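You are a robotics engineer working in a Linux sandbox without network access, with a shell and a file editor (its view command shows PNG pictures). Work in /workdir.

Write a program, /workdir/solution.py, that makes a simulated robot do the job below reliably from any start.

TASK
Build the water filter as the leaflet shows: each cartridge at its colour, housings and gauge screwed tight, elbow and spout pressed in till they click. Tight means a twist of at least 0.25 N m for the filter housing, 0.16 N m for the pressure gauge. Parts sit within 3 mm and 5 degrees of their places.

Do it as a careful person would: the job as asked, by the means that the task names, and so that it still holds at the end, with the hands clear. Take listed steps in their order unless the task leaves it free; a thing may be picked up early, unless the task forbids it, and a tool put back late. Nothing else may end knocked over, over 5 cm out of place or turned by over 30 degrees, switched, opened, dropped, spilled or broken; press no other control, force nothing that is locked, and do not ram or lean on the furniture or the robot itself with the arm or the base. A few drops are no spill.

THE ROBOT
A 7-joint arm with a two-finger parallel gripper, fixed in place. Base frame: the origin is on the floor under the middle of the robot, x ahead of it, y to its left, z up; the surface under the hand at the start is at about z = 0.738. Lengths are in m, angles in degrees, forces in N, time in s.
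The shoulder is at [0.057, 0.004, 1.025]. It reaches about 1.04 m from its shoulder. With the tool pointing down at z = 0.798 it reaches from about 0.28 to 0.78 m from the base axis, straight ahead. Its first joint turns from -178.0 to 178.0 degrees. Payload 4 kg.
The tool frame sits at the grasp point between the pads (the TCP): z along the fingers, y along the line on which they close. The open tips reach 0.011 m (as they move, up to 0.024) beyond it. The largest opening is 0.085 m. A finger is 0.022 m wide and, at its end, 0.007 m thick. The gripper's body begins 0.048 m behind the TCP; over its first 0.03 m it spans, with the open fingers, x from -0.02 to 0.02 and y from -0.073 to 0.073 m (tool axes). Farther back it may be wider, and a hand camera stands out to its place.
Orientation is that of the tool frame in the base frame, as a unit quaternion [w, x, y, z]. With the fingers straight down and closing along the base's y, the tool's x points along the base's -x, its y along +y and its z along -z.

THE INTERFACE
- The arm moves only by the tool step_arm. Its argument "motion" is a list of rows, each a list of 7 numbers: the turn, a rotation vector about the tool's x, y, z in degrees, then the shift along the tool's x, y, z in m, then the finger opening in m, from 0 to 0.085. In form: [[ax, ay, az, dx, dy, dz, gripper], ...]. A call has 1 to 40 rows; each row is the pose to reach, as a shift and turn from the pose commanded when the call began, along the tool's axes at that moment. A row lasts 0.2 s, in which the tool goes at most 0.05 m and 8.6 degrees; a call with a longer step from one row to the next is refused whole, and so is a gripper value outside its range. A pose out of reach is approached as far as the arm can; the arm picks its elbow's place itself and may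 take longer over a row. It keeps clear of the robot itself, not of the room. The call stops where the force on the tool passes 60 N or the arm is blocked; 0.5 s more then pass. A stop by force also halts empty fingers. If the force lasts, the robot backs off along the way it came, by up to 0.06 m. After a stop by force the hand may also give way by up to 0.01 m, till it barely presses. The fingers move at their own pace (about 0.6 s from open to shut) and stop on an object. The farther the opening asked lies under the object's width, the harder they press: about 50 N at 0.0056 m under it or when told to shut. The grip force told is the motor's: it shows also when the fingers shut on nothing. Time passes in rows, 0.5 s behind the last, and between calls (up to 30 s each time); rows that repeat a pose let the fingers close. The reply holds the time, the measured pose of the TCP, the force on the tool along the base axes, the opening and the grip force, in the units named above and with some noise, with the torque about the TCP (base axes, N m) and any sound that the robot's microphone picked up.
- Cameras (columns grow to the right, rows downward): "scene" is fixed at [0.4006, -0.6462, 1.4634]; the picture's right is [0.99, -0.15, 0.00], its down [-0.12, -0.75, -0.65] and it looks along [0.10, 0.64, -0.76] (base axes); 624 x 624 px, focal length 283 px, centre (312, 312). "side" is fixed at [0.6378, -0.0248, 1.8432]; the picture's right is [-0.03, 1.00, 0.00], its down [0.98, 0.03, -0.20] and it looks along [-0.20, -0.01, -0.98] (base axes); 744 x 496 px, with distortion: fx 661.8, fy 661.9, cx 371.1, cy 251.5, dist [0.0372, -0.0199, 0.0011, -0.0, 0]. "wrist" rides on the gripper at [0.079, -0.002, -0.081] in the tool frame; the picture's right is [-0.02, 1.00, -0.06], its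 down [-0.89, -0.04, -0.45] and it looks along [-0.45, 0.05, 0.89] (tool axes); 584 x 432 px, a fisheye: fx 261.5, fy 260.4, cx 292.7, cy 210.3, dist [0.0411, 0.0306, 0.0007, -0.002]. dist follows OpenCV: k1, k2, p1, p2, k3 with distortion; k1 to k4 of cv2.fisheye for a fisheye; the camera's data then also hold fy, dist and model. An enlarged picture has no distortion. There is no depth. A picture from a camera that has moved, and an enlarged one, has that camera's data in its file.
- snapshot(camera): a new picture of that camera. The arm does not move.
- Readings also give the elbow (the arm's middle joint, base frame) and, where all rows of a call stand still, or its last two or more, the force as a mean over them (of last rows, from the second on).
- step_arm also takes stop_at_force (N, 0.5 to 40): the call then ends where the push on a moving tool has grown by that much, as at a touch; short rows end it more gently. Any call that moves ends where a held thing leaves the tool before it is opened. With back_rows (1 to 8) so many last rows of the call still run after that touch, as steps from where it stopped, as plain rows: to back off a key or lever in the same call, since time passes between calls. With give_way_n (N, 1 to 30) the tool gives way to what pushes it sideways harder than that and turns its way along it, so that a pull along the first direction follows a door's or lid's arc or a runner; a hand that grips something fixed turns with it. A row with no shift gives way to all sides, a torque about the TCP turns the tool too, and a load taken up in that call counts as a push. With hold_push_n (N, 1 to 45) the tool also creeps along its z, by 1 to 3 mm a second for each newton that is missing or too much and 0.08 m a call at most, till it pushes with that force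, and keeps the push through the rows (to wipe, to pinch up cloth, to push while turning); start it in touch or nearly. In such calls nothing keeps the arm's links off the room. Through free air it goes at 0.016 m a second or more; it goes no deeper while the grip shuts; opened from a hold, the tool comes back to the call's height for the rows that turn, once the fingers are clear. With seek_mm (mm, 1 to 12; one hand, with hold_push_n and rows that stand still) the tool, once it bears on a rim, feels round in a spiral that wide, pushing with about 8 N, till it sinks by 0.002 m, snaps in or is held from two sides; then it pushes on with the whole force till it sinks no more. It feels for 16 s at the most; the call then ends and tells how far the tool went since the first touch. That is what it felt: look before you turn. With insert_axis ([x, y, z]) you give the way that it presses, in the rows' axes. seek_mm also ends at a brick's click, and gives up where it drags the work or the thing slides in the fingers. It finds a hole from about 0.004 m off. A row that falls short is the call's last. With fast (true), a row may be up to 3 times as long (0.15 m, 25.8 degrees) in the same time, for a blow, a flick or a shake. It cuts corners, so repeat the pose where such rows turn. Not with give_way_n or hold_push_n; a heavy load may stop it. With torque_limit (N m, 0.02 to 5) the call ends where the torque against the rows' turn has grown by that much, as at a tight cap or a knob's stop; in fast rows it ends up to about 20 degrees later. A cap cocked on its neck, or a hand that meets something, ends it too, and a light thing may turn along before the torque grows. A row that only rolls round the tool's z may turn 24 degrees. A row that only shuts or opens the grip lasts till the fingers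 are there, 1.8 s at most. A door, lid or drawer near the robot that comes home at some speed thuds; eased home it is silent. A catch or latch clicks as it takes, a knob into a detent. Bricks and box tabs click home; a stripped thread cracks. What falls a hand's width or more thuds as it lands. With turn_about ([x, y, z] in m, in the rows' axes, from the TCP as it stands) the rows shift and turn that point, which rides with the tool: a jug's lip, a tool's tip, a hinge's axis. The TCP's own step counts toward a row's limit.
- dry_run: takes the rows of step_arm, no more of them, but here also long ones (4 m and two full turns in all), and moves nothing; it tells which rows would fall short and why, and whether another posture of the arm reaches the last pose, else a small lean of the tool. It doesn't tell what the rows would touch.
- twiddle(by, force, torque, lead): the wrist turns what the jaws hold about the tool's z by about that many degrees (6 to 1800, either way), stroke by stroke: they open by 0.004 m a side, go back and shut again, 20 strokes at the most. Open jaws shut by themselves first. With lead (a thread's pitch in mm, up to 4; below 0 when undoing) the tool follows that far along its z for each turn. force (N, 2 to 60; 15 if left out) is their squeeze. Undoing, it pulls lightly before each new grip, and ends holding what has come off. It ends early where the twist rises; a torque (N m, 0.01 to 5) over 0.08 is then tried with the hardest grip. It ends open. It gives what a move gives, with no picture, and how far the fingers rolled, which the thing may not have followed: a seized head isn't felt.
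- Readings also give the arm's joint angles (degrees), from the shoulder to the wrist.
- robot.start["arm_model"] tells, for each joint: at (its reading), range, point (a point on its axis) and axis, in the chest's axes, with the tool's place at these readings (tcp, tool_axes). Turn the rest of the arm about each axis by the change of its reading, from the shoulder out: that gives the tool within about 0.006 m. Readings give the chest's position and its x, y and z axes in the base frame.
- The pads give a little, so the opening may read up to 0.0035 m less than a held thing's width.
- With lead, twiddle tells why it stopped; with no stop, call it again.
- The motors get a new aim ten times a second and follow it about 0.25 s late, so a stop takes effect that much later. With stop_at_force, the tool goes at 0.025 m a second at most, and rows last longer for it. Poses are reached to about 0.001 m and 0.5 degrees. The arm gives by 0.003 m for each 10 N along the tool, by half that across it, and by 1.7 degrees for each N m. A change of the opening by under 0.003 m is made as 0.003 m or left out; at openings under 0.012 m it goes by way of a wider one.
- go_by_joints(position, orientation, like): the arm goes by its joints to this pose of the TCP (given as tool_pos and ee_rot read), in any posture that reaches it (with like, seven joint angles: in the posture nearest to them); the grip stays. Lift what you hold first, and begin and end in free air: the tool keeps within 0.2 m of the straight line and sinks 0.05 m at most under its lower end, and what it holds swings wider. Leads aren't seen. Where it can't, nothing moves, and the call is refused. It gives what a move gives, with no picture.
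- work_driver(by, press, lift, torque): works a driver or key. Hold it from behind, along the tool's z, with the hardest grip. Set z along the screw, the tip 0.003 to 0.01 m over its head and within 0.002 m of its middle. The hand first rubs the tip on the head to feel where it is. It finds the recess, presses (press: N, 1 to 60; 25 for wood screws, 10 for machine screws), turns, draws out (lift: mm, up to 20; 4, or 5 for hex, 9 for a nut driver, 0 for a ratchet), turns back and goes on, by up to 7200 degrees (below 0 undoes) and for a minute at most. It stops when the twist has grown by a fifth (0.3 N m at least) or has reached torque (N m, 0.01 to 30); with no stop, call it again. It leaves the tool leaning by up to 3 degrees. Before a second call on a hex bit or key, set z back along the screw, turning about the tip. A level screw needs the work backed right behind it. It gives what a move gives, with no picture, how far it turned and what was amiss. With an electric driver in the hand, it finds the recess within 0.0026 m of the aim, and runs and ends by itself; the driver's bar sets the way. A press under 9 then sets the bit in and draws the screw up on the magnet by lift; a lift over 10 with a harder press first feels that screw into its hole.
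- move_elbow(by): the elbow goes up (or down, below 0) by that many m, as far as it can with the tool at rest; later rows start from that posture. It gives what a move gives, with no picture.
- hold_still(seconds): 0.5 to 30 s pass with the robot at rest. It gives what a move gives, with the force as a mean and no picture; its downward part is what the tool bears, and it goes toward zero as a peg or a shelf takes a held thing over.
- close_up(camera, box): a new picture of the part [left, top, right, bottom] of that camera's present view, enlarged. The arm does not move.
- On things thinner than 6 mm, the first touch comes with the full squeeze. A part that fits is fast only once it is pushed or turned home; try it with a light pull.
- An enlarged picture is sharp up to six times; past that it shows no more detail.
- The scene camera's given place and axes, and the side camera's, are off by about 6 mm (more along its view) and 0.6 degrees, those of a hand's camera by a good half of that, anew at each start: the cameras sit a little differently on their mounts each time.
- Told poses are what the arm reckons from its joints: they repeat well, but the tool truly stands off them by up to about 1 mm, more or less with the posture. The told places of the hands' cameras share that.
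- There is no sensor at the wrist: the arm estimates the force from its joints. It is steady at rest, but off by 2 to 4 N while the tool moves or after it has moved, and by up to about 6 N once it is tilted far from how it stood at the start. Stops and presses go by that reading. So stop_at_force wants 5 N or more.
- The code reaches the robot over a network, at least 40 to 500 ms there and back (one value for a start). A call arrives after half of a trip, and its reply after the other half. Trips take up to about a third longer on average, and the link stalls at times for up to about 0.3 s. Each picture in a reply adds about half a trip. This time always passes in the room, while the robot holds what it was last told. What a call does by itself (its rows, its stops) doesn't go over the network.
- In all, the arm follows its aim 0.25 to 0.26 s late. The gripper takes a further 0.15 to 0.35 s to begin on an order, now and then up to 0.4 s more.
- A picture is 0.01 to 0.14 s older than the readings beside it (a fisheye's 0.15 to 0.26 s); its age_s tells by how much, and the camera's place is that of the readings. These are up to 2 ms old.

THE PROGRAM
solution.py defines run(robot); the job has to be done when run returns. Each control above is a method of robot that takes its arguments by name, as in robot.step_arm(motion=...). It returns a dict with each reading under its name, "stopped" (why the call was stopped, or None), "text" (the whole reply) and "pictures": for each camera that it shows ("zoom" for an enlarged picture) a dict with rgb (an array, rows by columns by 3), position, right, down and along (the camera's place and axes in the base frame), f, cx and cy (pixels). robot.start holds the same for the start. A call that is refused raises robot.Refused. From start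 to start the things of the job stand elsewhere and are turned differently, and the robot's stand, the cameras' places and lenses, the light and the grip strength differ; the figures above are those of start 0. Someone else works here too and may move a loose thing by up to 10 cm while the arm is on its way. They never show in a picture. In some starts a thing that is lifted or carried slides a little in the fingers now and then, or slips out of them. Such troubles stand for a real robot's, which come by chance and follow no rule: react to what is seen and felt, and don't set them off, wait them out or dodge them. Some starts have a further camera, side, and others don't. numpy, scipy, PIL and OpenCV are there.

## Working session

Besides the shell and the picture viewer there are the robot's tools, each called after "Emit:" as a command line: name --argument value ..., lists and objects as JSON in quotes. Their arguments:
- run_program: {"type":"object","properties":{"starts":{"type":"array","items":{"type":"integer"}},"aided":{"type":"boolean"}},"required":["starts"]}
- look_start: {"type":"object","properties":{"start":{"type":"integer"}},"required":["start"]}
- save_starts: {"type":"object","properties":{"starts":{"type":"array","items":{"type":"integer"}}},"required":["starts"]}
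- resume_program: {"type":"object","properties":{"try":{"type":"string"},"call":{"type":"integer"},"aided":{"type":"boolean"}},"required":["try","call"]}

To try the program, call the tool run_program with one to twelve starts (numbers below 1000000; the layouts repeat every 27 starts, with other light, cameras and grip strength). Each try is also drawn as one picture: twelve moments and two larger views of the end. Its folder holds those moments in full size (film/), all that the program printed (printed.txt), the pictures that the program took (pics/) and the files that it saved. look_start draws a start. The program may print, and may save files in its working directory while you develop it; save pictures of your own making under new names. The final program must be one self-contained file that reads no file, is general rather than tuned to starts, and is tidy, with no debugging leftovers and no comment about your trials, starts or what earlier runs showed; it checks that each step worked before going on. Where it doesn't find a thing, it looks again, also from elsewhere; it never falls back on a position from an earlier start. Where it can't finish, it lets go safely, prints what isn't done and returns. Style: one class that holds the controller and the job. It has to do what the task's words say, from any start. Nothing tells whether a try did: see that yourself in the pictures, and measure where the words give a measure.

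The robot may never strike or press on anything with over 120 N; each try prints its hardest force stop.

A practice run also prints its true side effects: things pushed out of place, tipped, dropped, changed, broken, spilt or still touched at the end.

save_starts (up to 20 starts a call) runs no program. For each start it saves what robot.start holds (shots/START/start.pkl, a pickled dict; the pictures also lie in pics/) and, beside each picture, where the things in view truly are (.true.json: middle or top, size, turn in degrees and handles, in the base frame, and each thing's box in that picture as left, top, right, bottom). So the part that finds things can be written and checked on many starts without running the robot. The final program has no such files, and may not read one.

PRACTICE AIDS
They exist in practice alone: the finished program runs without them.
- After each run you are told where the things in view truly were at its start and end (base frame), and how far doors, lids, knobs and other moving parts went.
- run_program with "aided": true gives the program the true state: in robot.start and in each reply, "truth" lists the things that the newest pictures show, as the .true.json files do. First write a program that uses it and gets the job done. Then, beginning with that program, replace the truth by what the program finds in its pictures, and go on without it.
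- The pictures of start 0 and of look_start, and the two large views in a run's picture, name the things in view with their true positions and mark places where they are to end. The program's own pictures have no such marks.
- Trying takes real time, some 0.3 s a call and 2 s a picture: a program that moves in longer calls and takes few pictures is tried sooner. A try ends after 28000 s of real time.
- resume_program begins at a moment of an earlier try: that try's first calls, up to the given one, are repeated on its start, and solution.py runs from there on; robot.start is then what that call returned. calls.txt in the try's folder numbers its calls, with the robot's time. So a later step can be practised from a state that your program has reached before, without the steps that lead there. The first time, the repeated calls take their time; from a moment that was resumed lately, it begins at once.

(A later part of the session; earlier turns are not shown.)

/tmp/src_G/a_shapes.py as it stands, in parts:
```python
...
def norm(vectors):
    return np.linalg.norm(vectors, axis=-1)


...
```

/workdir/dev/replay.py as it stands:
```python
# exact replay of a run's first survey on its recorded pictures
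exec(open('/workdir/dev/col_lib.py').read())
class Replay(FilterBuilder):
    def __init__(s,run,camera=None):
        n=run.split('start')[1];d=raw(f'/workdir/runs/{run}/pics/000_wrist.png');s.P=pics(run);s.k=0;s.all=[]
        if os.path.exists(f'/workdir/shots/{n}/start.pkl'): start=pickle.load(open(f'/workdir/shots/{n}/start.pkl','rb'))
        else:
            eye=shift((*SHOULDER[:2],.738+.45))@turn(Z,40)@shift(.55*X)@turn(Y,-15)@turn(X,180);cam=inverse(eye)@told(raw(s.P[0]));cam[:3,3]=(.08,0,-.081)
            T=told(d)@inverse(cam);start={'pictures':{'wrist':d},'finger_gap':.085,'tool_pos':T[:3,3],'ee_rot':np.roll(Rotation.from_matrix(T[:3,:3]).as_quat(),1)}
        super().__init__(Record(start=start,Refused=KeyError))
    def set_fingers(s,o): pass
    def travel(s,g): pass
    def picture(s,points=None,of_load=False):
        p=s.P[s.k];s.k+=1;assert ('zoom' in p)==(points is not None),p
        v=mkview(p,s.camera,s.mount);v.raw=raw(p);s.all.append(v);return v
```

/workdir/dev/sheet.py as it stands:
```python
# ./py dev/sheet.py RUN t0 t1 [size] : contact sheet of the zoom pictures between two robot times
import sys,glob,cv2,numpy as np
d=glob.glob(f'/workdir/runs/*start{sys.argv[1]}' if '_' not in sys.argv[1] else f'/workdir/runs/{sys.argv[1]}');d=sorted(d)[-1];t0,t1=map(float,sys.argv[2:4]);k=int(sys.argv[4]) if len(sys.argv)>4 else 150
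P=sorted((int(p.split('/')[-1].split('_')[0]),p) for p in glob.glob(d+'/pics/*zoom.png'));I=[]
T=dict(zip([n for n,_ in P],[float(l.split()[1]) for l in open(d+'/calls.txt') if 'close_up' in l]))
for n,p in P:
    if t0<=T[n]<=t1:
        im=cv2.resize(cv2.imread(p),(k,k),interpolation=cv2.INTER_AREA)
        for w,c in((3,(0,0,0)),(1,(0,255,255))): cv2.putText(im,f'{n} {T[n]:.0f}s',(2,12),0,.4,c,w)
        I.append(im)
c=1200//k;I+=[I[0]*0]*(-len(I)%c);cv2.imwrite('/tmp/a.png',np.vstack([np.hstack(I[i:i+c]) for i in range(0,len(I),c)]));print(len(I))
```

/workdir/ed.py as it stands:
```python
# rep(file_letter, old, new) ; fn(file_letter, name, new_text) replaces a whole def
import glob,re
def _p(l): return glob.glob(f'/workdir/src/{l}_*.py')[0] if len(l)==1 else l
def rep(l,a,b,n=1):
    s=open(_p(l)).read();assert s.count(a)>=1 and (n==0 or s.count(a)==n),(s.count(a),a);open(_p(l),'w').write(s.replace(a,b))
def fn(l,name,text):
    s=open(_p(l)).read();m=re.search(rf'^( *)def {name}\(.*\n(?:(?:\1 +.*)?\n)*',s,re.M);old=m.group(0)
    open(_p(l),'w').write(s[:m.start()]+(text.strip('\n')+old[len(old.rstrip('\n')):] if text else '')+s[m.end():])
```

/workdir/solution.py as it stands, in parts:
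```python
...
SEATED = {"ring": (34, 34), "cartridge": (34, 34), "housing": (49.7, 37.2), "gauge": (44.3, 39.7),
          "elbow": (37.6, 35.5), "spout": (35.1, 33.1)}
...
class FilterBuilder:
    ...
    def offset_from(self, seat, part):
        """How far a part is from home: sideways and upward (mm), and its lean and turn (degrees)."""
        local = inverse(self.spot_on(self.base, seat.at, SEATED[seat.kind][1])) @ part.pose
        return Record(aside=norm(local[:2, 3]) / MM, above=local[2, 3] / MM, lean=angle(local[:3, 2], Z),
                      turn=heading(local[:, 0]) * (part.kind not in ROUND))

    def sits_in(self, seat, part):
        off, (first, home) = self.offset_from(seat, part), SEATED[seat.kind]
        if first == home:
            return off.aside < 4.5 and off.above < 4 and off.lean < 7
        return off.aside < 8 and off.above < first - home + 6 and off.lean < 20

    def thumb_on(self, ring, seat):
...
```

```bash
cd /workdir; grep "snapshot" runs/054_start1081/calls.txt | awk '{print $2}' | tr '\n' ' '; ./py dev/sheet.py 054_start1081 1270 1810 150 && cp /tmp/a.png dev/sheet.png
```

```text
14.9 18.4 22.0 27.6 31.2 34.1 36.9 40.6 44.2 47.6 51.4 54.8 429.5 434.3 438.0 441.8 444.7 447.8 451.4 455.6 461.2 465.9 470.9 474.4 642.9 646.5 650.0 1283.7 1288.5 1293.2 1297.6 1301.3 1304.2 1308.3 1313.1 1317.0 1320.5 1325.5 1330.1 1455.7 1460.4 1463.9 1468.1 1471.1 1474.2 1477.8 1481.9 1487.5 1492.0 1495.7 1499.0 1685.2 1689.9 1694.6 1700.8 1705.7 1709.8 1713.8 1718.7 1723.7 1728.9 1733.9 1738.3 64
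```

View /workdir/dev/sheet.png

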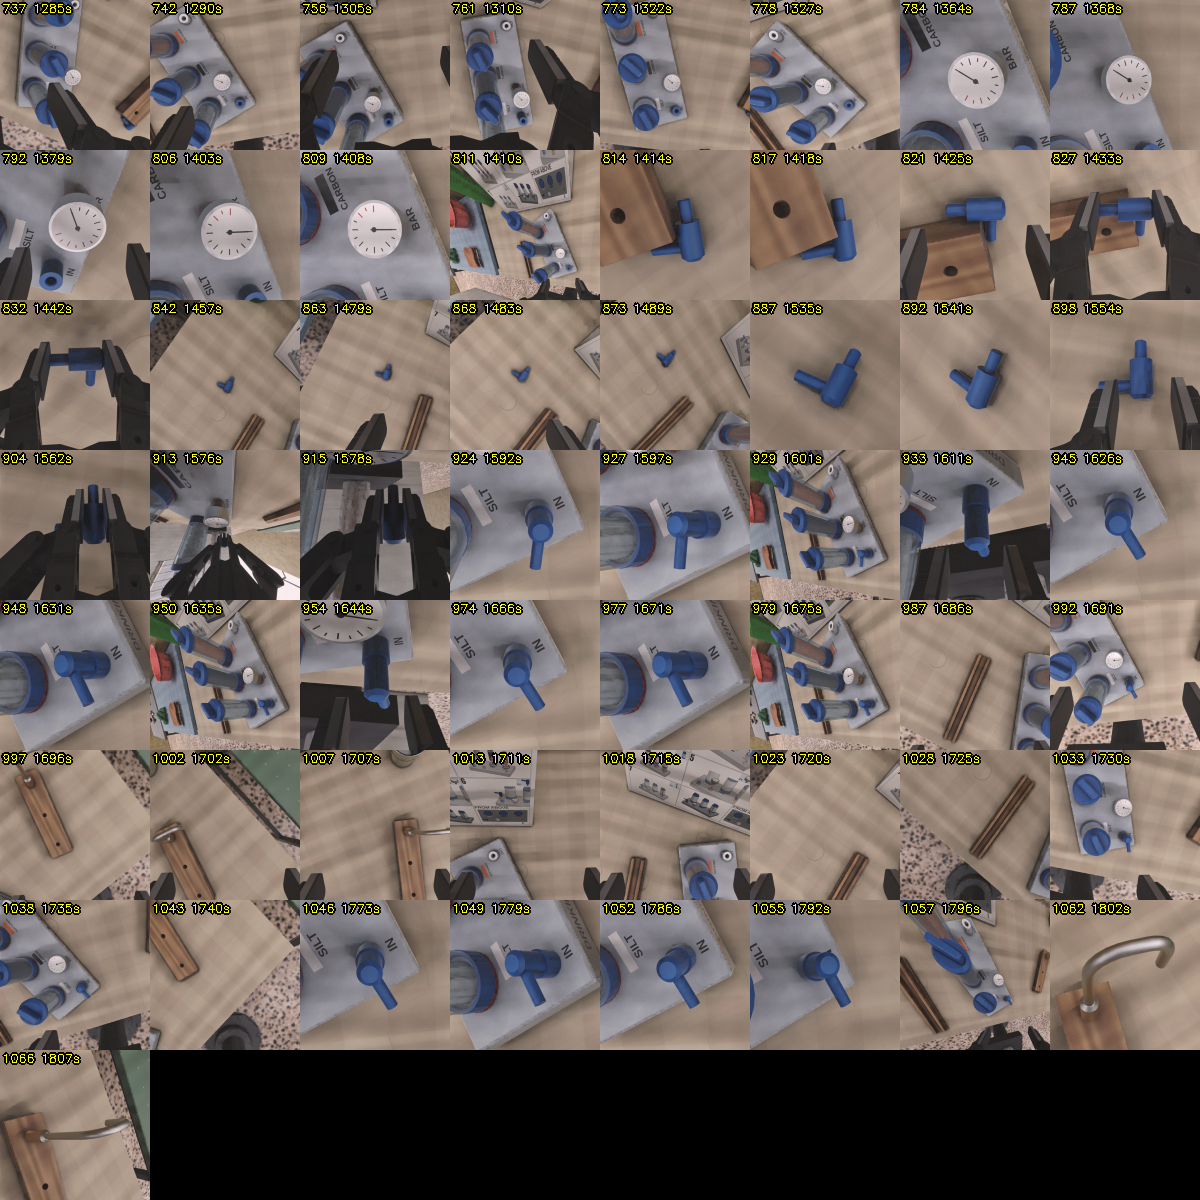

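```bash
cd /workdir && cat > /tmp/e.py <<'EOF'
from ed import *
rep('d','''    def sits_in(self, seat, part):
        off, (first, home) = self.offset_from(seat, part), SEATED[seat.kind]
        if first == home:
            return off.aside < 4.5 and off.above < 4 and off.lean < 7
''','''    def sits_in(self, seat, part):
        """Whether a part rests in its seat; one whose foot is down on the plate can't lean, however it looks."""
        off, (first, home) = self.offset_from(seat, part), SEATED[seat.kind]
        if first == home:
            return off.aside < 4.5 and off.above < (4 if off.lean < 7 else 1.5)
''')
EOF
PYTHONPATH=. python /tmp/e.py && ./mk && python /tmp/lint.py; awk 'length>120' solution.py; cp solution.py dev/keep/candidateH.py; diff dev/keep/candidateG.py solution.py
grep -n -i "open(\|pickle\|truth\|trial\|debug\|earlier run\|TODO" solution.py; grep -n "print(" solution.py
```

```text
unused ['run', '__init__']
attrs []
1621a1622
>         """Whether a part rests in its seat; one whose foot is down on the plate can't lean, however it looks."""
1624c1625
<             return off.aside < 4.5 and off.above < 4 and off.lean < 7
---
>             return off.aside < 4.5 and off.above < (4 if off.lean < 7 else 1.5)
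1701:                print(f"The {part.kind} is tight at {twist:.2f} N m.")
1709:                print(f"The {part.kind} is so tight that the base turns along.")
1748:        print(f"The {part.kind} clicked.")
1829:            print(f"Setback: {trouble}")
1877:        print(f"Not done: {', '.join(missing)}" if missing else "The filter is built.")
```

Emit:
run_program --starts '[1084,1085,1087,1089,1090,1091]'

```text
start 1084: the program ran to its end; ended at 1426 s after 748 calls; force stops 0; side effects: none; picture: runs/056_start1084/film.png
truly, at the start (base frame, m): filter base middle [0.492, 0.217, 0.761], turned -67.0 degrees; sealing ring middle [0.401, 0.517, 0.75], turned 70.0 degrees; white cartridge middle [0.363, 0.609, 0.781], turned 87.0 degrees; sealing ring middle [0.493, 0.479, 0.75], turned -134.0 degrees; black cartridge middle [0.59, 0.594, 0.781], turned 144.0 degrees; sealing ring middle [0.58, 0.448, 0.75], turned -131.0 degrees; orange cartridge middle [0.505, 0.565, 0.781], turned -44.0 degrees; filter housing middle [0.368, 0.093, 0.759], turned 84.0 degrees; filter housing middle [0.513, -0.028, 0.759], turned -14.0 degrees; filter housing middle [0.703, 0.07, 0.759], turned -19.0 degrees; pressure gauge middle [0.532, -0.114, 0.75], turned 26.0 degrees; inlet elbow middle [0.439, -0.075, 0.738], turned 59.0 degrees; swan-neck spout middle [0.627, -0.22, 0.819], turned -7.0 degrees; seal rest middle [0.494, 0.481, 0.739], turned -110.0 degrees; leaflet middle [0.868, 0.239, 0.863], turned -83.0 degrees
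truly, at the end (base frame, m): filter base middle [0.49, 0.217, 0.761], turned -66.0 degrees; sealing ring middle [0.564, 0.138, 0.767], turned 40.0 degrees; white cartridge middle [0.482, 0.324, 0.816], turned 58.0 degrees; sealing ring middle [0.523, 0.231, 0.767], turned -145.0 degrees; black cartridge middle [0.523, 0.231, 0.816], turned -39.0 degrees; sealing ring middle [0.482, 0.323, 0.767], turned -129.0 degrees; orange cartridge middle [0.563, 0.138, 0.816], turned 42.0 degrees; filter housing middle [0.523, 0.231, 0.836], turned 109.0 degrees; filter housing middle [0.482, 0.324, 0.836], turned 19.0 degrees; filter housing middle [0.564, 0.138, 0.836], turned 92.0 degrees; pressure gauge middle [0.428, 0.245, 0.791], turned -45.0 degrees; inlet elbow middle [0.391, 0.328, 0.79], turned -65.0 degrees; swan-neck spout middle [0.478, 0.068, 0.847], turned -64.0 degrees
The housing is tight at 1.01 N m.
The housing is tight at 0.87 N m.
The housing is tight at 1.24 N m.
The gauge is tight at 0.73 N m.
The elbow clicked.
The spout clicked.
The filter is built.

start 1085: the program ran to its end; ended at 1513 s after 727 calls; force stops 0; side effects: none; picture: runs/056_start1085/film.png
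truly, at the start (base frame, m): filter base middle [0.623, 0.098, 0.77], turned 70.0 degrees; sealing ring middle [0.496, 0.394, 0.757], turned -107.0 degrees; white cartridge middle [0.803, 0.399, 0.791], turned -53.0 degrees; sealing ring middle [0.583, 0.374, 0.757], turned -82.0 degrees; black cartridge middle [0.467, 0.508, 0.791], turned 152.0 degrees; sealing ring middle [0.668, 0.354, 0.757], turned 66.0 degrees; orange cartridge middle [0.56, 0.48, 0.791], turned 64.0 degrees; filter housing middle [0.376, -0.074, 0.768], turned 39.0 degrees; filter housing middle [0.506, -0.126, 0.768], turned -11.0 degrees; filter housing middle [0.628, -0.148, 0.807], turned -29.0 degrees; pressure gauge middle [0.448, -0.298, 0.759], turned 96.0 degrees; inlet elbow middle [0.336, -0.122, 0.746], turned -27.0 degrees; swan-neck spout middle [0.621, -0.258, 0.829], turned -5.0 degrees; seal rest middle [0.582, 0.375, 0.747], turned -104.0 degrees
truly, at the end (base frame, m): filter base middle [0.621, 0.098, 0.77], turned 70.0 degrees; sealing ring middle [0.553, 0.013, 0.776], turned -135.0 degrees; white cartridge middle [0.552, 0.014, 0.826], turned 48.0 degrees; sealing ring middle [0.587, 0.11, 0.776], turned -98.0 degrees; black cartridge middle [0.588, 0.11, 0.826], turned 116.0 degrees; sealing ring middle [0.621, 0.207, 0.776], turned 34.0 degrees; orange cartridge middle [0.622, 0.207, 0.826], turned 51.0 degrees; filter housing middle [0.622, 0.207, 0.846], turned 11.0 degrees; filter housing middle [0.552, 0.013, 0.846], turned 97.0 degrees; filter housing middle [0.587, 0.11, 0.846], turned -119.0 degrees; pressure gauge middle [0.647, 0.034, 0.801], turned -60.0 degrees; inlet elbow middle [0.616, -0.053, 0.8], turned 71.0 degrees; swan-neck spout middle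 [0.734, 0.198, 0.857], turned 71.0 degrees
truly, parts that move: cream mailer left inner wall turns from 90 (shut) to 0 (open) degrees: 0 at the start, 0 to 0 on the way, 0 at the end
The housing is tight at 0.70 N m.
The housing is tight at 0.70 N m.
The housing is tight at 0.63 N m.
The gauge is tight at 1.32 N m.
The elbow clicked.
The spout clicked.
The filter is built.

start 1087: the program ran to its end; ended at 1540 s after 827 calls; force stops 0; side effects: none; picture: runs/056_start1087/film.png
truly, at the start (base frame, m): filter base middle [0.531, 0.115, 0.777], turned -5.0 degrees; sealing ring middle [0.406, 0.35, 0.763], turned 78.0 degrees; white cartridge middle [0.607, 0.449, 0.799], turned 93.0 degrees; sealing ring middle [0.501, 0.335, 0.763], turned 81.0 degrees; black cartridge middle [0.771, 0.368, 0.799], turned -164.0 degrees; sealing ring middle [0.587, 0.315, 0.763], turned -101.0 degrees; orange cartridge middle [0.409, 0.467, 0.799], turned 14.0 degrees; filter housing middle [0.395, -0.029, 0.775], turned 25.0 degrees; filter housing middle [0.435, -0.122, 0.775], turned -170.0 degrees; filter housing middle [0.617, -0.153, 0.775], turned 79.0 degrees; pressure gauge middle [0.473, -0.337, 0.766], turned -158.0 degrees; inlet elbow middle [0.302, -0.184, 0.753], turned -28.0 degrees; swan-neck spout middle [0.554, -0.309, 0.838], turned 1.0 degrees; fitting block middle [0.463, -0.278, 0.759], turned -89.0 degrees
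truly, at the end (base frame, m): filter base middle [0.531, 0.115, 0.777], turned -5.0 degrees; sealing ring middle [0.64, 0.143, 0.784], turned 44.0 degrees; white cartridge middle [0.428, 0.161, 0.835], turned -155.0 degrees; sealing ring middle [0.428, 0.161, 0.784], turned 64.0 degrees; black cartridge middle [0.534, 0.152, 0.835], turned 105.0 degrees; sealing ring middle [0.535, 0.152, 0.784], turned -120.0 degrees; orange cartridge middle [0.639, 0.144, 0.835], turned -34.0 degrees; filter housing middle [0.429, 0.161, 0.855], turned 122.0 degrees; filter housing middle [0.64, 0.144, 0.855], turned 129.0 degrees; filter housing middle [0.534, 0.152, 0.855], turned 142.0 degrees; pressure gauge middle [0.475, 0.072, 0.809], turned 148.0 degrees; inlet elbow middle [0.38, 0.079, 0.808], turned -5.0 degrees; swan-neck spout middle [0.661, 0.03, 0.867], turned -5.0 degrees
The housing is tight at 0.91 N m.
The housing is tight at 0.81 N m.
The housing is tight at 0.98 N m.
The gauge is tight at 0.70 N m.
The elbow clicked.
Setback: the spout slipped out of the fingers
The spout clicked.
The filter is built.

start 1089: the program ran to its end; ended at 1789 s after 820 calls; force stops 0; side effects: none; picture: runs/056_start1089/film.png
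truly, at the start (base frame, m): filter base middle [0.503, 0.094, 0.761], turned -101.0 degrees; sealing ring middle [0.551, 0.314, 0.751], turned -124.0 degrees; white cartridge middle [0.667, 0.405, 0.781], turned -89.0 degrees; sealing ring middle [0.639, 0.292, 0.751], turned 73.0 degrees; black cartridge middle [0.834, 0.405, 0.781], turned -87.0 degrees; sealing ring middle [0.725, 0.27, 0.751], turned -104.0 degrees; orange cartridge middle [0.522, 0.474, 0.781], turned -67.0 degrees; filter housing middle [0.393, -0.091, 0.759], turned -22.0 degrees; filter housing middle [0.49, -0.153, 0.759], turned 52.0 degrees; filter housing middle [0.664, -0.191, 0.759], turned 61.0 degrees; pressure gauge middle [0.45, -0.331, 0.746], turned 153.0 degrees; inlet elbow middle [0.385, -0.21, 0.74], turned 83.0 degrees; swan-neck spout middle [0.543, -0.329, 0.817], turned -9.0 degrees; fitting block middle [0.467, -0.287, 0.745], turned -99.0 degrees
truly, at the end (base frame, m): filter base middle [0.502, 0.093, 0.761], turned -100.0 degrees; sealing ring middle [0.535, 0.086, 0.767], turned -155.0 degrees; white cartridge middle [0.553, 0.181, 0.814], turned 29.0 degrees; sealing ring middle [0.553, 0.181, 0.767], turned 76.0 degrees; black cartridge middle [0.535, 0.087, 0.814], turned 19.0 degrees; sealing ring middle [0.518, -0.007, 0.767], turned 180.0 degrees; orange cartridge middle [0.518, -0.008, 0.814], turned -107.0 degrees; filter housing middle [0.518, -0.008, 0.832], turned -28.0 degrees; filter housing middle [0.535, 0.087, 0.832], turned -151.0 degrees; filter housing middle [0.553, 0.182, 0.832], turned -126.0 degrees; pressure gauge middle [0.468, 0.148, 0.79], turned 7.0 degrees; inlet elbow middle [0.484, 0.233, 0.789], turned -100.0 degrees; swan-neck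 spout middle [0.413, -0.016, 0.843], turned -101.0 degrees
The housing is tight at 0.71 N m.
The housing is tight at 0.63 N m.
The housing is tight at 1.27 N m.
The gauge is tight at 0.63 N m.
The elbow clicked.
The spout clicked.
The filter is built.

start 1090: the program ran to its end; ended at 1610 s after 800 calls; force stops 0; side effects: none; picture: runs/056_start1090/film.png
truly, at the start (base frame, m): filter base middle [0.526, 0.242, 0.77], turned 99.0 degrees; sealing ring middle [0.441, 0.478, 0.756], turned -87.0 degrees; white cartridge middle [0.645, 0.583, 0.792], turned 46.0 degrees; sealing ring middle [0.531, 0.473, 0.756], turned -71.0 degrees; black cartridge middle [0.579, 0.674, 0.792], turned 174.0 degrees; sealing ring middle [0.627, 0.465, 0.756], turned -87.0 degrees; orange cartridge middle [0.399, 0.565, 0.792], turned -93.0 degrees; filter housing middle [0.455, -0.019, 0.769], turned 163.0 degrees; filter housing middle [0.622, -0.004, 0.769], turned 18.0 degrees; filter housing middle [0.718, 0.165, 0.769], turned -49.0 degrees; pressure gauge middle [0.636, -0.229, 0.76], turned 119.0 degrees; inlet elbow middle [0.491, -0.176, 0.747], turned 176.0 degrees; swan-neck spout middle [0.708, -0.156, 0.832], turned -2.0 degrees; seal rest middle [0.536, 0.47, 0.747], turned -95.0 degrees
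truly, at the end (base frame, m): filter base middle [0.523, 0.242, 0.77], turned 99.0 degrees; sealing ring middle [0.487, 0.235, 0.777], turned -115.0 degrees; white cartridge middle [0.504, 0.131, 0.828], turned 105.0 degrees; sealing ring middle [0.504, 0.131, 0.777], turned -98.0 degrees; black cartridge middle [0.487, 0.236, 0.828], turned -72.0 degrees; sealing ring middle [0.469, 0.34, 0.777], turned -12.0 degrees; orange cartridge middle [0.469, 0.341, 0.828], turned -105.0 degrees; filter housing middle [0.504, 0.131, 0.849], turned -68.0 degrees; filter housing middle [0.487, 0.236, 0.849], turned -174.0 degrees; filter housing middle [0.469, 0.341, 0.849], turned -160.0 degrees; pressure gauge middle [0.579, 0.197, 0.802], turned 60.0 degrees; inlet elbow middle [0.595, 0.103, 0.801], turned 99.0 degrees; swan-neck spout middle [0.575, 0.388, 0.861], turned 98.0 degrees
The housing is tight at 0.97 N m.
The housing is tight at 0.92 N m.
The housing is tight at 1.08 N m.
The gauge is tight at 0.47 N m.
The elbow clicked.
The spout clicked.
The filter is built.

start 1091: the program ran to its end; ended at 1606 s after 857 calls; force stops 0; side effects: none; picture: runs/056_start1091/film.png
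truly, at the start (base frame, m): filter base middle [0.544, 0.078, 0.776], turned 163.0 degrees; sealing ring middle [0.388, 0.278, 0.766], turned -78.0 degrees; white cartridge middle [0.695, 0.422, 0.796], turned -4.0 degrees; sealing ring middle [0.473, 0.291, 0.766], turned -72.0 degrees; black cartridge middle [0.457, 0.397, 0.796], turned -133.0 degrees; sealing ring middle [0.565, 0.306, 0.766], turned -83.0 degrees; orange cartridge middle [0.653, 0.338, 0.796], turned 4.0 degrees; filter housing middle [0.38, -0.132, 0.774], turned -147.0 degrees; filter housing middle [0.527, -0.131, 0.774], turned 168.0 degrees; filter housing middle [0.733, -0.153, 0.774], turned 71.0 degrees; pressure gauge middle [0.502, -0.339, 0.766], turned 175.0 degrees; inlet elbow middle [0.421, -0.361, 0.754], turned 162.0 degrees; swan-neck spout middle [0.572, -0.292, 0.831], turned -8.0 degrees; seal rest middle [0.476, 0.29, 0.756], turned -82.0 degrees; fitting block middle [0.495, -0.251, 0.76], turned -98.0 degrees; leaflet middle [0.877, 0.149, 0.88], turned -97.0 degrees
truly, at the end (base frame, m): filter base middle [0.544, 0.076, 0.776], turned 163.0 degrees; sealing ring middle [0.625, 0.015, 0.782], turned -99.0 degrees; white cartridge middle [0.626, 0.015, 0.828], turned 108.0 degrees; sealing ring middle [0.534, 0.044, 0.782], turned -113.0 degrees; black cartridge middle [0.534, 0.044, 0.828], turned -178.0 degrees; sealing ring middle [0.441, 0.073, 0.782], turned -114.0 degrees; orange cartridge middle [0.442, 0.072, 0.828], turned -8.0 degrees; filter housing middle [0.626, 0.015, 0.847], turned -162.0 degrees; filter housing middle [0.534, 0.044, 0.847], turned 173.0 degrees; filter housing middle [0.442, 0.072, 0.847], turned 67.0 degrees; pressure gauge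 middle [0.603, 0.103, 0.805], turned -119.0 degrees; inlet elbow middle [0.685, 0.077, 0.804], turned 163.0 degrees; swan-neck spout middle [0.446, 0.178, 0.858], turned 163.0 degrees
The housing is tight at 0.69 N m.
The housing is tight at 0.55 N m.
The housing is tight at 0.56 N m.
The gauge is tight at 0.88 N m.
Setback: the elbow slipped out of the fingers
The elbow clicked.
The spout clicked.
The filter is built.
```

```bash
cd /workdir && cat > dev/chk.py <<'EOF'
# stdin lines: N:base xyz yaw|white black orange|rings|housings|gauge|elbow yaw|spout yaw  (mm) -> distance from the seats
import numpy as np,sys
for line in sys.stdin:
    n,t=line.split(':')
    b,c,r,h,g,e,s=[np.array(x.split(),float) for x in t.split('|')]
    c,r,h=[x.reshape(3,3) for x in (c,r,h)]
    a=np.radians(b[3]);R=np.array([[np.cos(a),-np.sin(a),0],[np.sin(a),np.cos(a),0],[0,0,1]])
    L=lambda p:(p-b[:3])@R
    H=L(h);H=H[H[:,0].argsort()];k=(H[2,0]-H[0,0])/200;Rg=L(r);Rg=Rg[Rg[:,0].argsort()]
    B=lambda z:np.array([(x,35,z-29.8) for x in (-100,0,100)])*k
    err=lambda p,q:np.linalg.norm(np.atleast_2d(p-q),axis=1).max()
    E=[err(Rg,B(36)),err(L(c),B(84)),err(H,B(102.7)),err(L(g),np.array([-50,-45.2,29.4])*k),err(L(e[:3]),np.array([-139.6,-45.2,28])*k),err(L(s[:3]),np.array([128,-70.9,84])*k)]
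    print(n,'ring/cart/hous/gauge/elbow/spout mm',np.round(E,1),'yaw',e[3]-b[3],s[3]-b[3])
EOF
python dev/chk.py <<'EOF'
1084:490 217 761 -66|482 324 816 523 231 816 563 138 816|564 138 767 523 231 767 482 323 767|523 231 836 482 324 836 564 138 836|428 245 791|391 328 790 -65|478 68 847 -64
1085:621 98 770 70|552 14 826 588 110 826 622 207 826|553 13 776 587 110 776 621 207 776|622 207 846 552 13 846 587 110 846|647 34 801|616 -53 800 71|734 198 857 71
1087:531 115 777 -5|428 161 835 534 152 835 639 144 835|640 143 784 428 161 784 535 152 784|429 161 855 640 144 855 534 152 855|475 72 809|380 79 808 -5|661 30 867 -5
1089:502 93 761 -100|553 181 814 535 87 814 518 -8 814|535 86 767 553 181 767 518 -7 767|518 -8 832 535 87 832 553 182 832|468 148 790|484 233 789 -100|413 -16 843 -101
1090:523 242 770 99|504 131 828 487 236 828 469 341 828|487 235 777 504 131 777 469 340 777|504 131 849 487 236 849 469 341 849|579 197 802|595 103 801 99|575 388 861 98
1091:544 76 776 163|626 15 828 534 44 828 442 72 828|625 15 782 534 44 782 441 73 782|626 15 847 534 44 847 442 72 847|603 103 805|685 77 804 163|446 178 858 163
EOF
```

```text
1084 ring/cart/hous/gauge/elbow/spout mm [1.6 1.  1.3 0.7 0.9 1.4] yaw 1.0 2.0
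1085 ring/cart/hous/gauge/elbow/spout mm [1.4 1.  1.  0.8 1.2 1.3] yaw 1.0 1.0
1087 ring/cart/hous/gauge/elbow/spout mm [0.9 1.6 1.6 1.3 1.9 2.5] yaw 0.0 0.0
1089 ring/cart/hous/gauge/elbow/spout mm [1.6 1.7 1.1 0.9 1.9 1.2] yaw 0.0 -1.0
1090 ring/cart/hous/gauge/elbow/spout mm [1.5 1.2 1.8 0.7 1.7 2. ] yaw 0.0 -1.0
1091 ring/cart/hous/gauge/elbow/spout mm [1.5 0.7 1.  0.9 1.7 1.3] yaw 0.0 0.0
```

Emit:
run_program --starts '[1092,1094,1095,1098,1099,1102]'

```text
start 1092: the program ran to its end; ended at 1459 s after 757 calls; force stops 0; side effects: none; picture: runs/057_start1092/film.png
truly, at the start (base frame, m): filter base middle [0.452, 0.054, 0.766], turned -81.0 degrees; sealing ring middle [0.488, 0.299, 0.753], turned -90.0 degrees; white cartridge middle [0.757, 0.251, 0.788], turned -73.0 degrees; sealing ring middle [0.576, 0.294, 0.753], turned -92.0 degrees; black cartridge middle [0.477, 0.403, 0.788], turned -146.0 degrees; sealing ring middle [0.674, 0.293, 0.753], turned -96.0 degrees; orange cartridge middle [0.71, 0.389, 0.788], turned -49.0 degrees; filter housing middle [0.463, -0.196, 0.764], turned 13.0 degrees; filter housing middle [0.608, -0.125, 0.764], turned -114.0 degrees; filter housing middle [0.727, -0.065, 0.764], turned -112.0 degrees; pressure gauge middle [0.619, -0.336, 0.756], turned 10.0 degrees; inlet elbow middle [0.531, -0.375, 0.743], turned 118.0 degrees; swan-neck spout middle [0.676, -0.287, 0.828], turned 7.0 degrees; seal rest middle [0.581, 0.293, 0.743], turned -92.0 degrees
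truly, at the end (base frame, m): filter base middle [0.45, 0.053, 0.766], turned -82.0 degrees; sealing ring middle [0.472, 0.163, 0.773], turned -104.0 degrees; white cartridge middle [0.472, 0.164, 0.825], turned 153.0 degrees; sealing ring middle [0.487, 0.059, 0.773], turned -115.0 degrees; black cartridge middle [0.488, 0.058, 0.825], turned 179.0 degrees; sealing ring middle [0.503, -0.047, 0.773], turned 154.0 degrees; orange cartridge middle [0.502, -0.048, 0.825], turned 64.0 degrees; filter housing middle [0.503, -0.048, 0.846], turned 108.0 degrees; filter housing middle [0.487, 0.058, 0.846], turned 136.0 degrees; filter housing middle [0.472, 0.165, 0.846], turned 18.0 degrees; pressure gauge middle [0.395, 0.099, 0.799], turned 41.0 degrees; inlet elbow middle [0.381, 0.194, 0.798], turned -81.0 degrees; swan-neck spout middle [0.395, -0.094, 0.858], turned -82.0 degrees
The housing is tight at 0.74 N m.
The housing is tight at 0.87 N m.
The housing is tight at 0.85 N m.
The gauge is tight at 0.86 N m.
The elbow clicked.
The spout clicked.
The filter is built.

start 1094: the program ran to its end; ended at 1382 s after 768 calls; force stops 0; side effects: none; picture: runs/057_start1094/film.png
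truly, at the start (base frame, m): filter base middle [0.499, 0.169, 0.773], turned 7.0 degrees; sealing ring middle [0.367, 0.377, 0.763], turned 80.0 degrees; white cartridge middle [0.518, -0.024, 0.792], turned -96.0 degrees; sealing ring middle [0.455, 0.369, 0.763], turned 88.0 degrees; black cartridge middle [0.375, 0.486, 0.792], turned 44.0 degrees; sealing ring middle [0.541, 0.355, 0.763], turned 79.0 degrees; orange cartridge middle [0.572, 0.518, 0.792], turned 95.0 degrees; filter housing middle [0.408, 0.036, 0.771], turned -179.0 degrees; filter housing middle [0.456, 0.502, 0.807], turned -28.0 degrees; filter housing middle [0.619, -0.104, 0.771], turned -101.0 degrees; pressure gauge middle [0.503, -0.276, 0.764], turned -83.0 degrees; inlet elbow middle [0.398, -0.132, 0.752], turned -103.0 degrees; swan-neck spout middle [0.574, -0.256, 0.827], turned -1.0 degrees; fitting block middle [0.496, -0.225, 0.758], turned -91.0 degrees
truly, at the end (base frame, m): filter base middle [0.498, 0.17, 0.773], turned 7.0 degrees; sealing ring middle [0.586, 0.213, 0.779], turned 49.0 degrees; white cartridge middle [0.401, 0.191, 0.824], turned -78.0 degrees; sealing ring middle [0.494, 0.202, 0.779], turned 70.0 degrees; black cartridge middle [0.494, 0.202, 0.824], turned 14.0 degrees; sealing ring middle [0.401, 0.192, 0.779], turned 79.0 degrees; orange cartridge middle [0.586, 0.213, 0.824], turned -97.0 degrees; filter housing middle [0.586, 0.214, 0.842], turned -131.0 degrees; filter housing middle [0.494, 0.203, 0.842], turned -111.0 degrees; filter housing middle [0.401, 0.191, 0.842], turned 76.0 degrees; pressure gauge middle [0.456, 0.123, 0.801], turned 138.0 degrees; inlet elbow middle [0.374, 0.113, 0.8], turned 8.0 degrees; swan-neck spout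 middle [0.624, 0.119, 0.852], turned 6.0 degrees
The housing is tight at 0.75 N m.
The housing is tight at 0.95 N m.
The housing is tight at 0.56 N m.
The gauge is tight at 0.99 N m.
The elbow clicked.
The spout clicked.
The filter is built.

start 1095: the program ran to its end; ended at 1752 s after 856 calls; force stops 0; side effects: none; picture: runs/057_start1095/film.png
truly, at the start (base frame, m): filter base middle [0.431, 0.207, 0.761], turned -88.0 degrees; sealing ring middle [0.396, 0.407, 0.75], turned -69.0 degrees; white cartridge middle [0.375, 0.472, 0.781], turned 16.0 degrees; sealing ring middle [0.486, 0.442, 0.75], turned 111.0 degrees; black cartridge middle [0.537, 0.535, 0.781], turned -120.0 degrees; sealing ring middle [0.574, 0.476, 0.75], turned 111.0 degrees; orange cartridge middle [0.678, 0.554, 0.781], turned 104.0 degrees; filter housing middle [0.44, -0.065, 0.76], turned 177.0 degrees; filter housing middle [0.555, -0.019, 0.76], turned -61.0 degrees; filter housing middle [0.676, 0.148, 0.76], turned -156.0 degrees; pressure gauge middle [0.648, -0.202, 0.752], turned 149.0 degrees; inlet elbow middle [0.474, -0.172, 0.74], turned 158.0 degrees; swan-neck spout middle [0.709, -0.1, 0.816], turned 27.0 degrees; seal rest middle [0.486, 0.442, 0.741], turned -69.0 degrees
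truly, at the end (base frame, m): filter base middle [0.429, 0.207, 0.761], turned -88.0 degrees; sealing ring middle [0.458, 0.302, 0.767], turned -110.0 degrees; white cartridge middle [0.458, 0.303, 0.813], turned -8.0 degrees; sealing ring middle [0.462, 0.208, 0.767], turned 94.0 degrees; black cartridge middle [0.462, 0.208, 0.813], turned -9.0 degrees; sealing ring middle [0.466, 0.113, 0.767], turned 141.0 degrees; orange cartridge middle [0.466, 0.114, 0.813], turned -117.0 degrees; filter housing middle [0.466, 0.114, 0.831], turned 121.0 degrees; filter housing middle [0.462, 0.208, 0.831], turned 5.0 degrees; filter housing middle [0.458, 0.303, 0.831], turned 6.0 degrees; pressure gauge middle [0.384, 0.252, 0.79], turned 155.0 degrees; inlet elbow middle [0.381, 0.337, 0.789], turned -87.0 degrees; swan-neck spout middle [0.367, 0.083, 0.842], turned -87.0 degrees
The housing is tight at 0.95 N m.
The housing is tight at 0.45 N m.
The housing is tight at 1.21 N m.
The gauge is tight at 0.85 N m.
The elbow clicked.
The spout clicked.
The filter is built.

start 1098: the program ran to its end; ended at 1610 s after 888 calls; force stops 0; side effects: none; picture: runs/057_start1098/film.png
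truly, at the start (base frame, m): filter base middle [0.486, 0.232, 0.777], turned 8.0 degrees; sealing ring middle [0.324, 0.34, 0.767], turned -66.0 degrees; white cartridge middle [0.311, 0.566, 0.796], turned 180.0 degrees; sealing ring middle [0.401, 0.381, 0.767], turned 113.0 degrees; black cartridge middle [0.464, 0.633, 0.796], turned -79.0 degrees; sealing ring middle [0.48, 0.425, 0.767], turned -64.0 degrees; orange cartridge middle [0.421, 0.569, 0.796], turned 99.0 degrees; filter housing middle [0.34, -0.066, 0.775], turned 117.0 degrees; filter housing middle [0.463, -0.012, 0.775], turned 26.0 degrees; filter housing middle [0.59, 0.018, 0.775], turned 90.0 degrees; pressure gauge middle [0.516, -0.256, 0.768], turned 119.0 degrees; inlet elbow middle [0.4, -0.26, 0.756], turned 126.0 degrees; swan-neck spout middle [0.614, -0.15, 0.831], turned 17.0 degrees; seal rest middle [0.401, 0.381, 0.757], turned -62.0 degrees
truly, at the end (base frame, m): filter base middle [0.485, 0.232, 0.777], turned 8.0 degrees; sealing ring middle [0.575, 0.278, 0.783], turned -79.0 degrees; white cartridge middle [0.387, 0.252, 0.828], turned 155.0 degrees; sealing ring middle [0.481, 0.265, 0.783], turned 93.0 degrees; black cartridge middle [0.481, 0.264, 0.828], turned -96.0 degrees; sealing ring middle [0.388, 0.252, 0.783], turned -66.0 degrees; orange cartridge middle [0.574, 0.278, 0.828], turned 69.0 degrees; filter housing middle [0.574, 0.277, 0.847], turned 131.0 degrees; filter housing middle [0.388, 0.252, 0.847], turned 118.0 degrees; filter housing middle [0.481, 0.265, 0.847], turned 131.0 degrees; pressure gauge middle [0.444, 0.184, 0.805], turned 124.0 degrees; inlet elbow middle [0.361, 0.173, 0.805], turned 8.0 degrees; swan-neck spout middle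 [0.613, 0.182, 0.857], turned 8.0 degrees; fitting block middle [0.529, -0.147, 0.762], turned -72.0 degrees
The housing is tight at 0.96 N m.
The housing is tight at 0.49 N m.
The housing is tight at 0.83 N m.
Setback: the gauge has moved
The gauge is tight at 0.90 N m.
The elbow clicked.
The spout clicked.
The filter is built.

start 1099: the program ran to its end; ended at 1640 s after 843 calls; force stops 0; side effects: none; picture: runs/057_start1099/film.png
truly, at the start (base frame, m): filter base middle [0.555, 0.169, 0.768], turned -170.0 degrees; sealing ring middle [0.467, 0.332, 0.758], turned 93.0 degrees; white cartridge middle [0.657, 0.421, 0.788], turned 78.0 degrees; sealing ring middle [0.567, 0.338, 0.758], turned 96.0 degrees; black cartridge middle [0.574, 0.454, 0.788], turned -110.0 degrees; sealing ring middle [0.66, 0.343, 0.758], turned 93.0 degrees; orange cartridge middle [0.374, 0.33, 0.788], turned -117.0 degrees; filter housing middle [0.41, -0.057, 0.766], turned 19.0 degrees; filter housing middle [0.573, -0.004, 0.766], turned 166.0 degrees; filter housing middle [0.711, -0.061, 0.766], turned -19.0 degrees; pressure gauge middle [0.537, -0.279, 0.758], turned -55.0 degrees; inlet elbow middle [0.408, -0.257, 0.746], turned 19.0 degrees; swan-neck spout middle [0.655, -0.249, 0.824], turned -17.0 degrees; seal rest middle [0.563, 0.338, 0.747], turned -87.0 degrees
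truly, at the end (base frame, m): filter base middle [0.555, 0.169, 0.768], turned -170.0 degrees; sealing ring middle [0.56, 0.134, 0.774], turned 70.0 degrees; white cartridge middle [0.656, 0.152, 0.821], turned -151.0 degrees; sealing ring middle [0.657, 0.152, 0.774], turned 87.0 degrees; black cartridge middle [0.561, 0.135, 0.821], turned -135.0 degrees; sealing ring middle [0.465, 0.117, 0.774], turned 78.0 degrees; orange cartridge middle [0.464, 0.118, 0.821], turned -155.0 degrees; filter housing middle [0.656, 0.152, 0.84], turned 123.0 degrees; filter housing middle [0.56, 0.135, 0.84], turned -13.0 degrees; filter housing middle [0.465, 0.118, 0.84], turned 168.0 degrees; pressure gauge middle [0.595, 0.22, 0.797], turned -105.0 degrees; inlet elbow middle [0.681, 0.235, 0.796], turned -170.0 degrees; swan-neck spout middle [0.42, 0.215, 0.851], turned -169.0 degrees
The housing is tight at 0.63 N m.
The housing is tight at 0.57 N m.
Setback: the housing has moved
The housing is tight at 0.86 N m.
The gauge is tight at 0.68 N m.
The elbow clicked.
The spout clicked.
The filter is built.

start 1102: the program ran to its end; ended at 1661 s after 919 calls; force stops 0; side effects: none; picture: runs/057_start1102/film.png
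truly, at the start (base frame, m): filter base middle [0.585, 0.067, 0.77], turned -50.0 degrees; sealing ring middle [0.468, 0.313, 0.76], turned -91.0 degrees; white cartridge middle [0.674, 0.498, 0.789], turned 9.0 degrees; sealing ring middle [0.556, 0.313, 0.76], turned -87.0 degrees; black cartridge middle [0.541, 0.418, 0.789], turned 56.0 degrees; sealing ring middle [0.649, 0.312, 0.76], turned 89.0 degrees; orange cartridge middle [0.815, 0.18, 0.789], turned 88.0 degrees; filter housing middle [0.422, -0.158, 0.768], turned 102.0 degrees; filter housing middle [0.543, -0.218, 0.768], turned -170.0 degrees; filter housing middle [0.686, -0.14, 0.768], turned 52.0 degrees; pressure gauge middle [0.588, -0.417, 0.761], turned -162.0 degrees; inlet elbow middle [0.525, -0.351, 0.749], turned -86.0 degrees; swan-neck spout middle [0.682, -0.335, 0.823], turned -2.0 degrees; leaflet middle [0.872, -0.087, 0.875], turned -97.0 degrees; fitting block middle [0.605, -0.304, 0.755], turned -92.0 degrees; seal rest middle [0.557, 0.312, 0.75], turned -89.0 degrees
truly, at the end (base frame, m): filter base middle [0.577, 0.065, 0.77], turned -52.0 degrees; sealing ring middle [0.546, 0.159, 0.776], turned -116.0 degrees; white cartridge middle [0.547, 0.158, 0.82], turned -147.0 degrees; sealing ring middle [0.603, 0.085, 0.776], turned -116.0 degrees; black cartridge middle [0.604, 0.085, 0.82], turned 35.0 degrees; sealing ring middle [0.659, 0.012, 0.776], turned 67.0 degrees; orange cartridge middle [0.66, 0.011, 0.82], turned 2.0 degrees; filter housing middle [0.603, 0.085, 0.838], turned -154.0 degrees; filter housing middle [0.66, 0.012, 0.838], turned -155.0 degrees; filter housing middle [0.546, 0.158, 0.838], turned 89.0 degrees; pressure gauge middle [0.516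, 0.076, 0.798], turned -110.0 degrees; inlet elbow middle [0.465, 0.142, 0.797], turned -53.0 degrees; swan-neck spout middle [0.598, -0.069, 0.849], turned -52.0 degrees
The housing is tight at 0.62 N m.
The housing is tight at 0.93 N m.
The housing is tight at 1.05 N m.
Setback: the gauge has moved
The gauge is tight at 0.71 N m.
The elbow clicked.
The spout clicked.
The filter is built.
```

```bash
cd /workdir && python dev/chk.py <<'EOF'
1092:450 53 766 -82|472 164 825 488 58 825 502 -48 825|472 163 773 487 59 773 503 -47 773|503 -48 846 487 58 846 472 165 846|395 99 799|381 194 798 -81|395 -94 858 -82
1094:498 170 773 7|401 191 824 494 202 824 586 213 824|586 213 779 494 202 779 401 192 779|586 214 842 494 203 842 401 191 842|456 123 801|374 113 800 8|624 119 852 6
1095:429 207 761 -88|458 303 813 462 208 813 466 114 813|458 302 767 462 208 767 466 113 767|466 114 831 462 208 831 458 303 831|384 252 790|381 337 789 -87|367 83 842 -87
1098:485 232 777 8|387 252 828 481 264 828 574 278 828|575 278 783 481 265 783 388 252 783|574 277 847 388 252 847 481 265 847|444 184 805|361 173 805 8|613 182 857 8
1099:555 169 768 -170|656 152 821 561 135 821 464 118 821|560 134 774 657 152 774 465 117 774|656 152 840 560 135 840 465 118 840|595 220 797|681 235 796 -170|420 215 851 -169
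1102:577 65 770 -52|547 158 820 604 85 820 660 11 820|546 159 776 603 85 776 659 12 776|603 85 838 660 12 838 546 158 838|516 76 798|465 142 797 -53|598 -69 849 -52
EOF
```

```text
1092 ring/cart/hous/gauge/elbow/spout mm [1.9 1.1 1.7 1.6 2.1 2.1] yaw 1.0 0.0
1094 ring/cart/hous/gauge/elbow/spout mm [1.1 1.  1.2 1.2 1.1 0.8] yaw 1.0 -1.0
1095 ring/cart/hous/gauge/elbow/spout mm [1.  1.1 1.3 1.6 1.7 1.9] yaw 1.0 1.0
1098 ring/cart/hous/gauge/elbow/spout mm [1.7 0.8 1.8 0.8 2.1 1.5] yaw 0.0 0.0
1099 ring/cart/hous/gauge/elbow/spout mm [1.8 1.6 1.7 0.8 1.1 1.7] yaw 0.0 1.0
1102 ring/cart/hous/gauge/elbow/spout mm [1.2 1.5 0.7 1.  1.5 1.2] yaw -1.0 0.0
```

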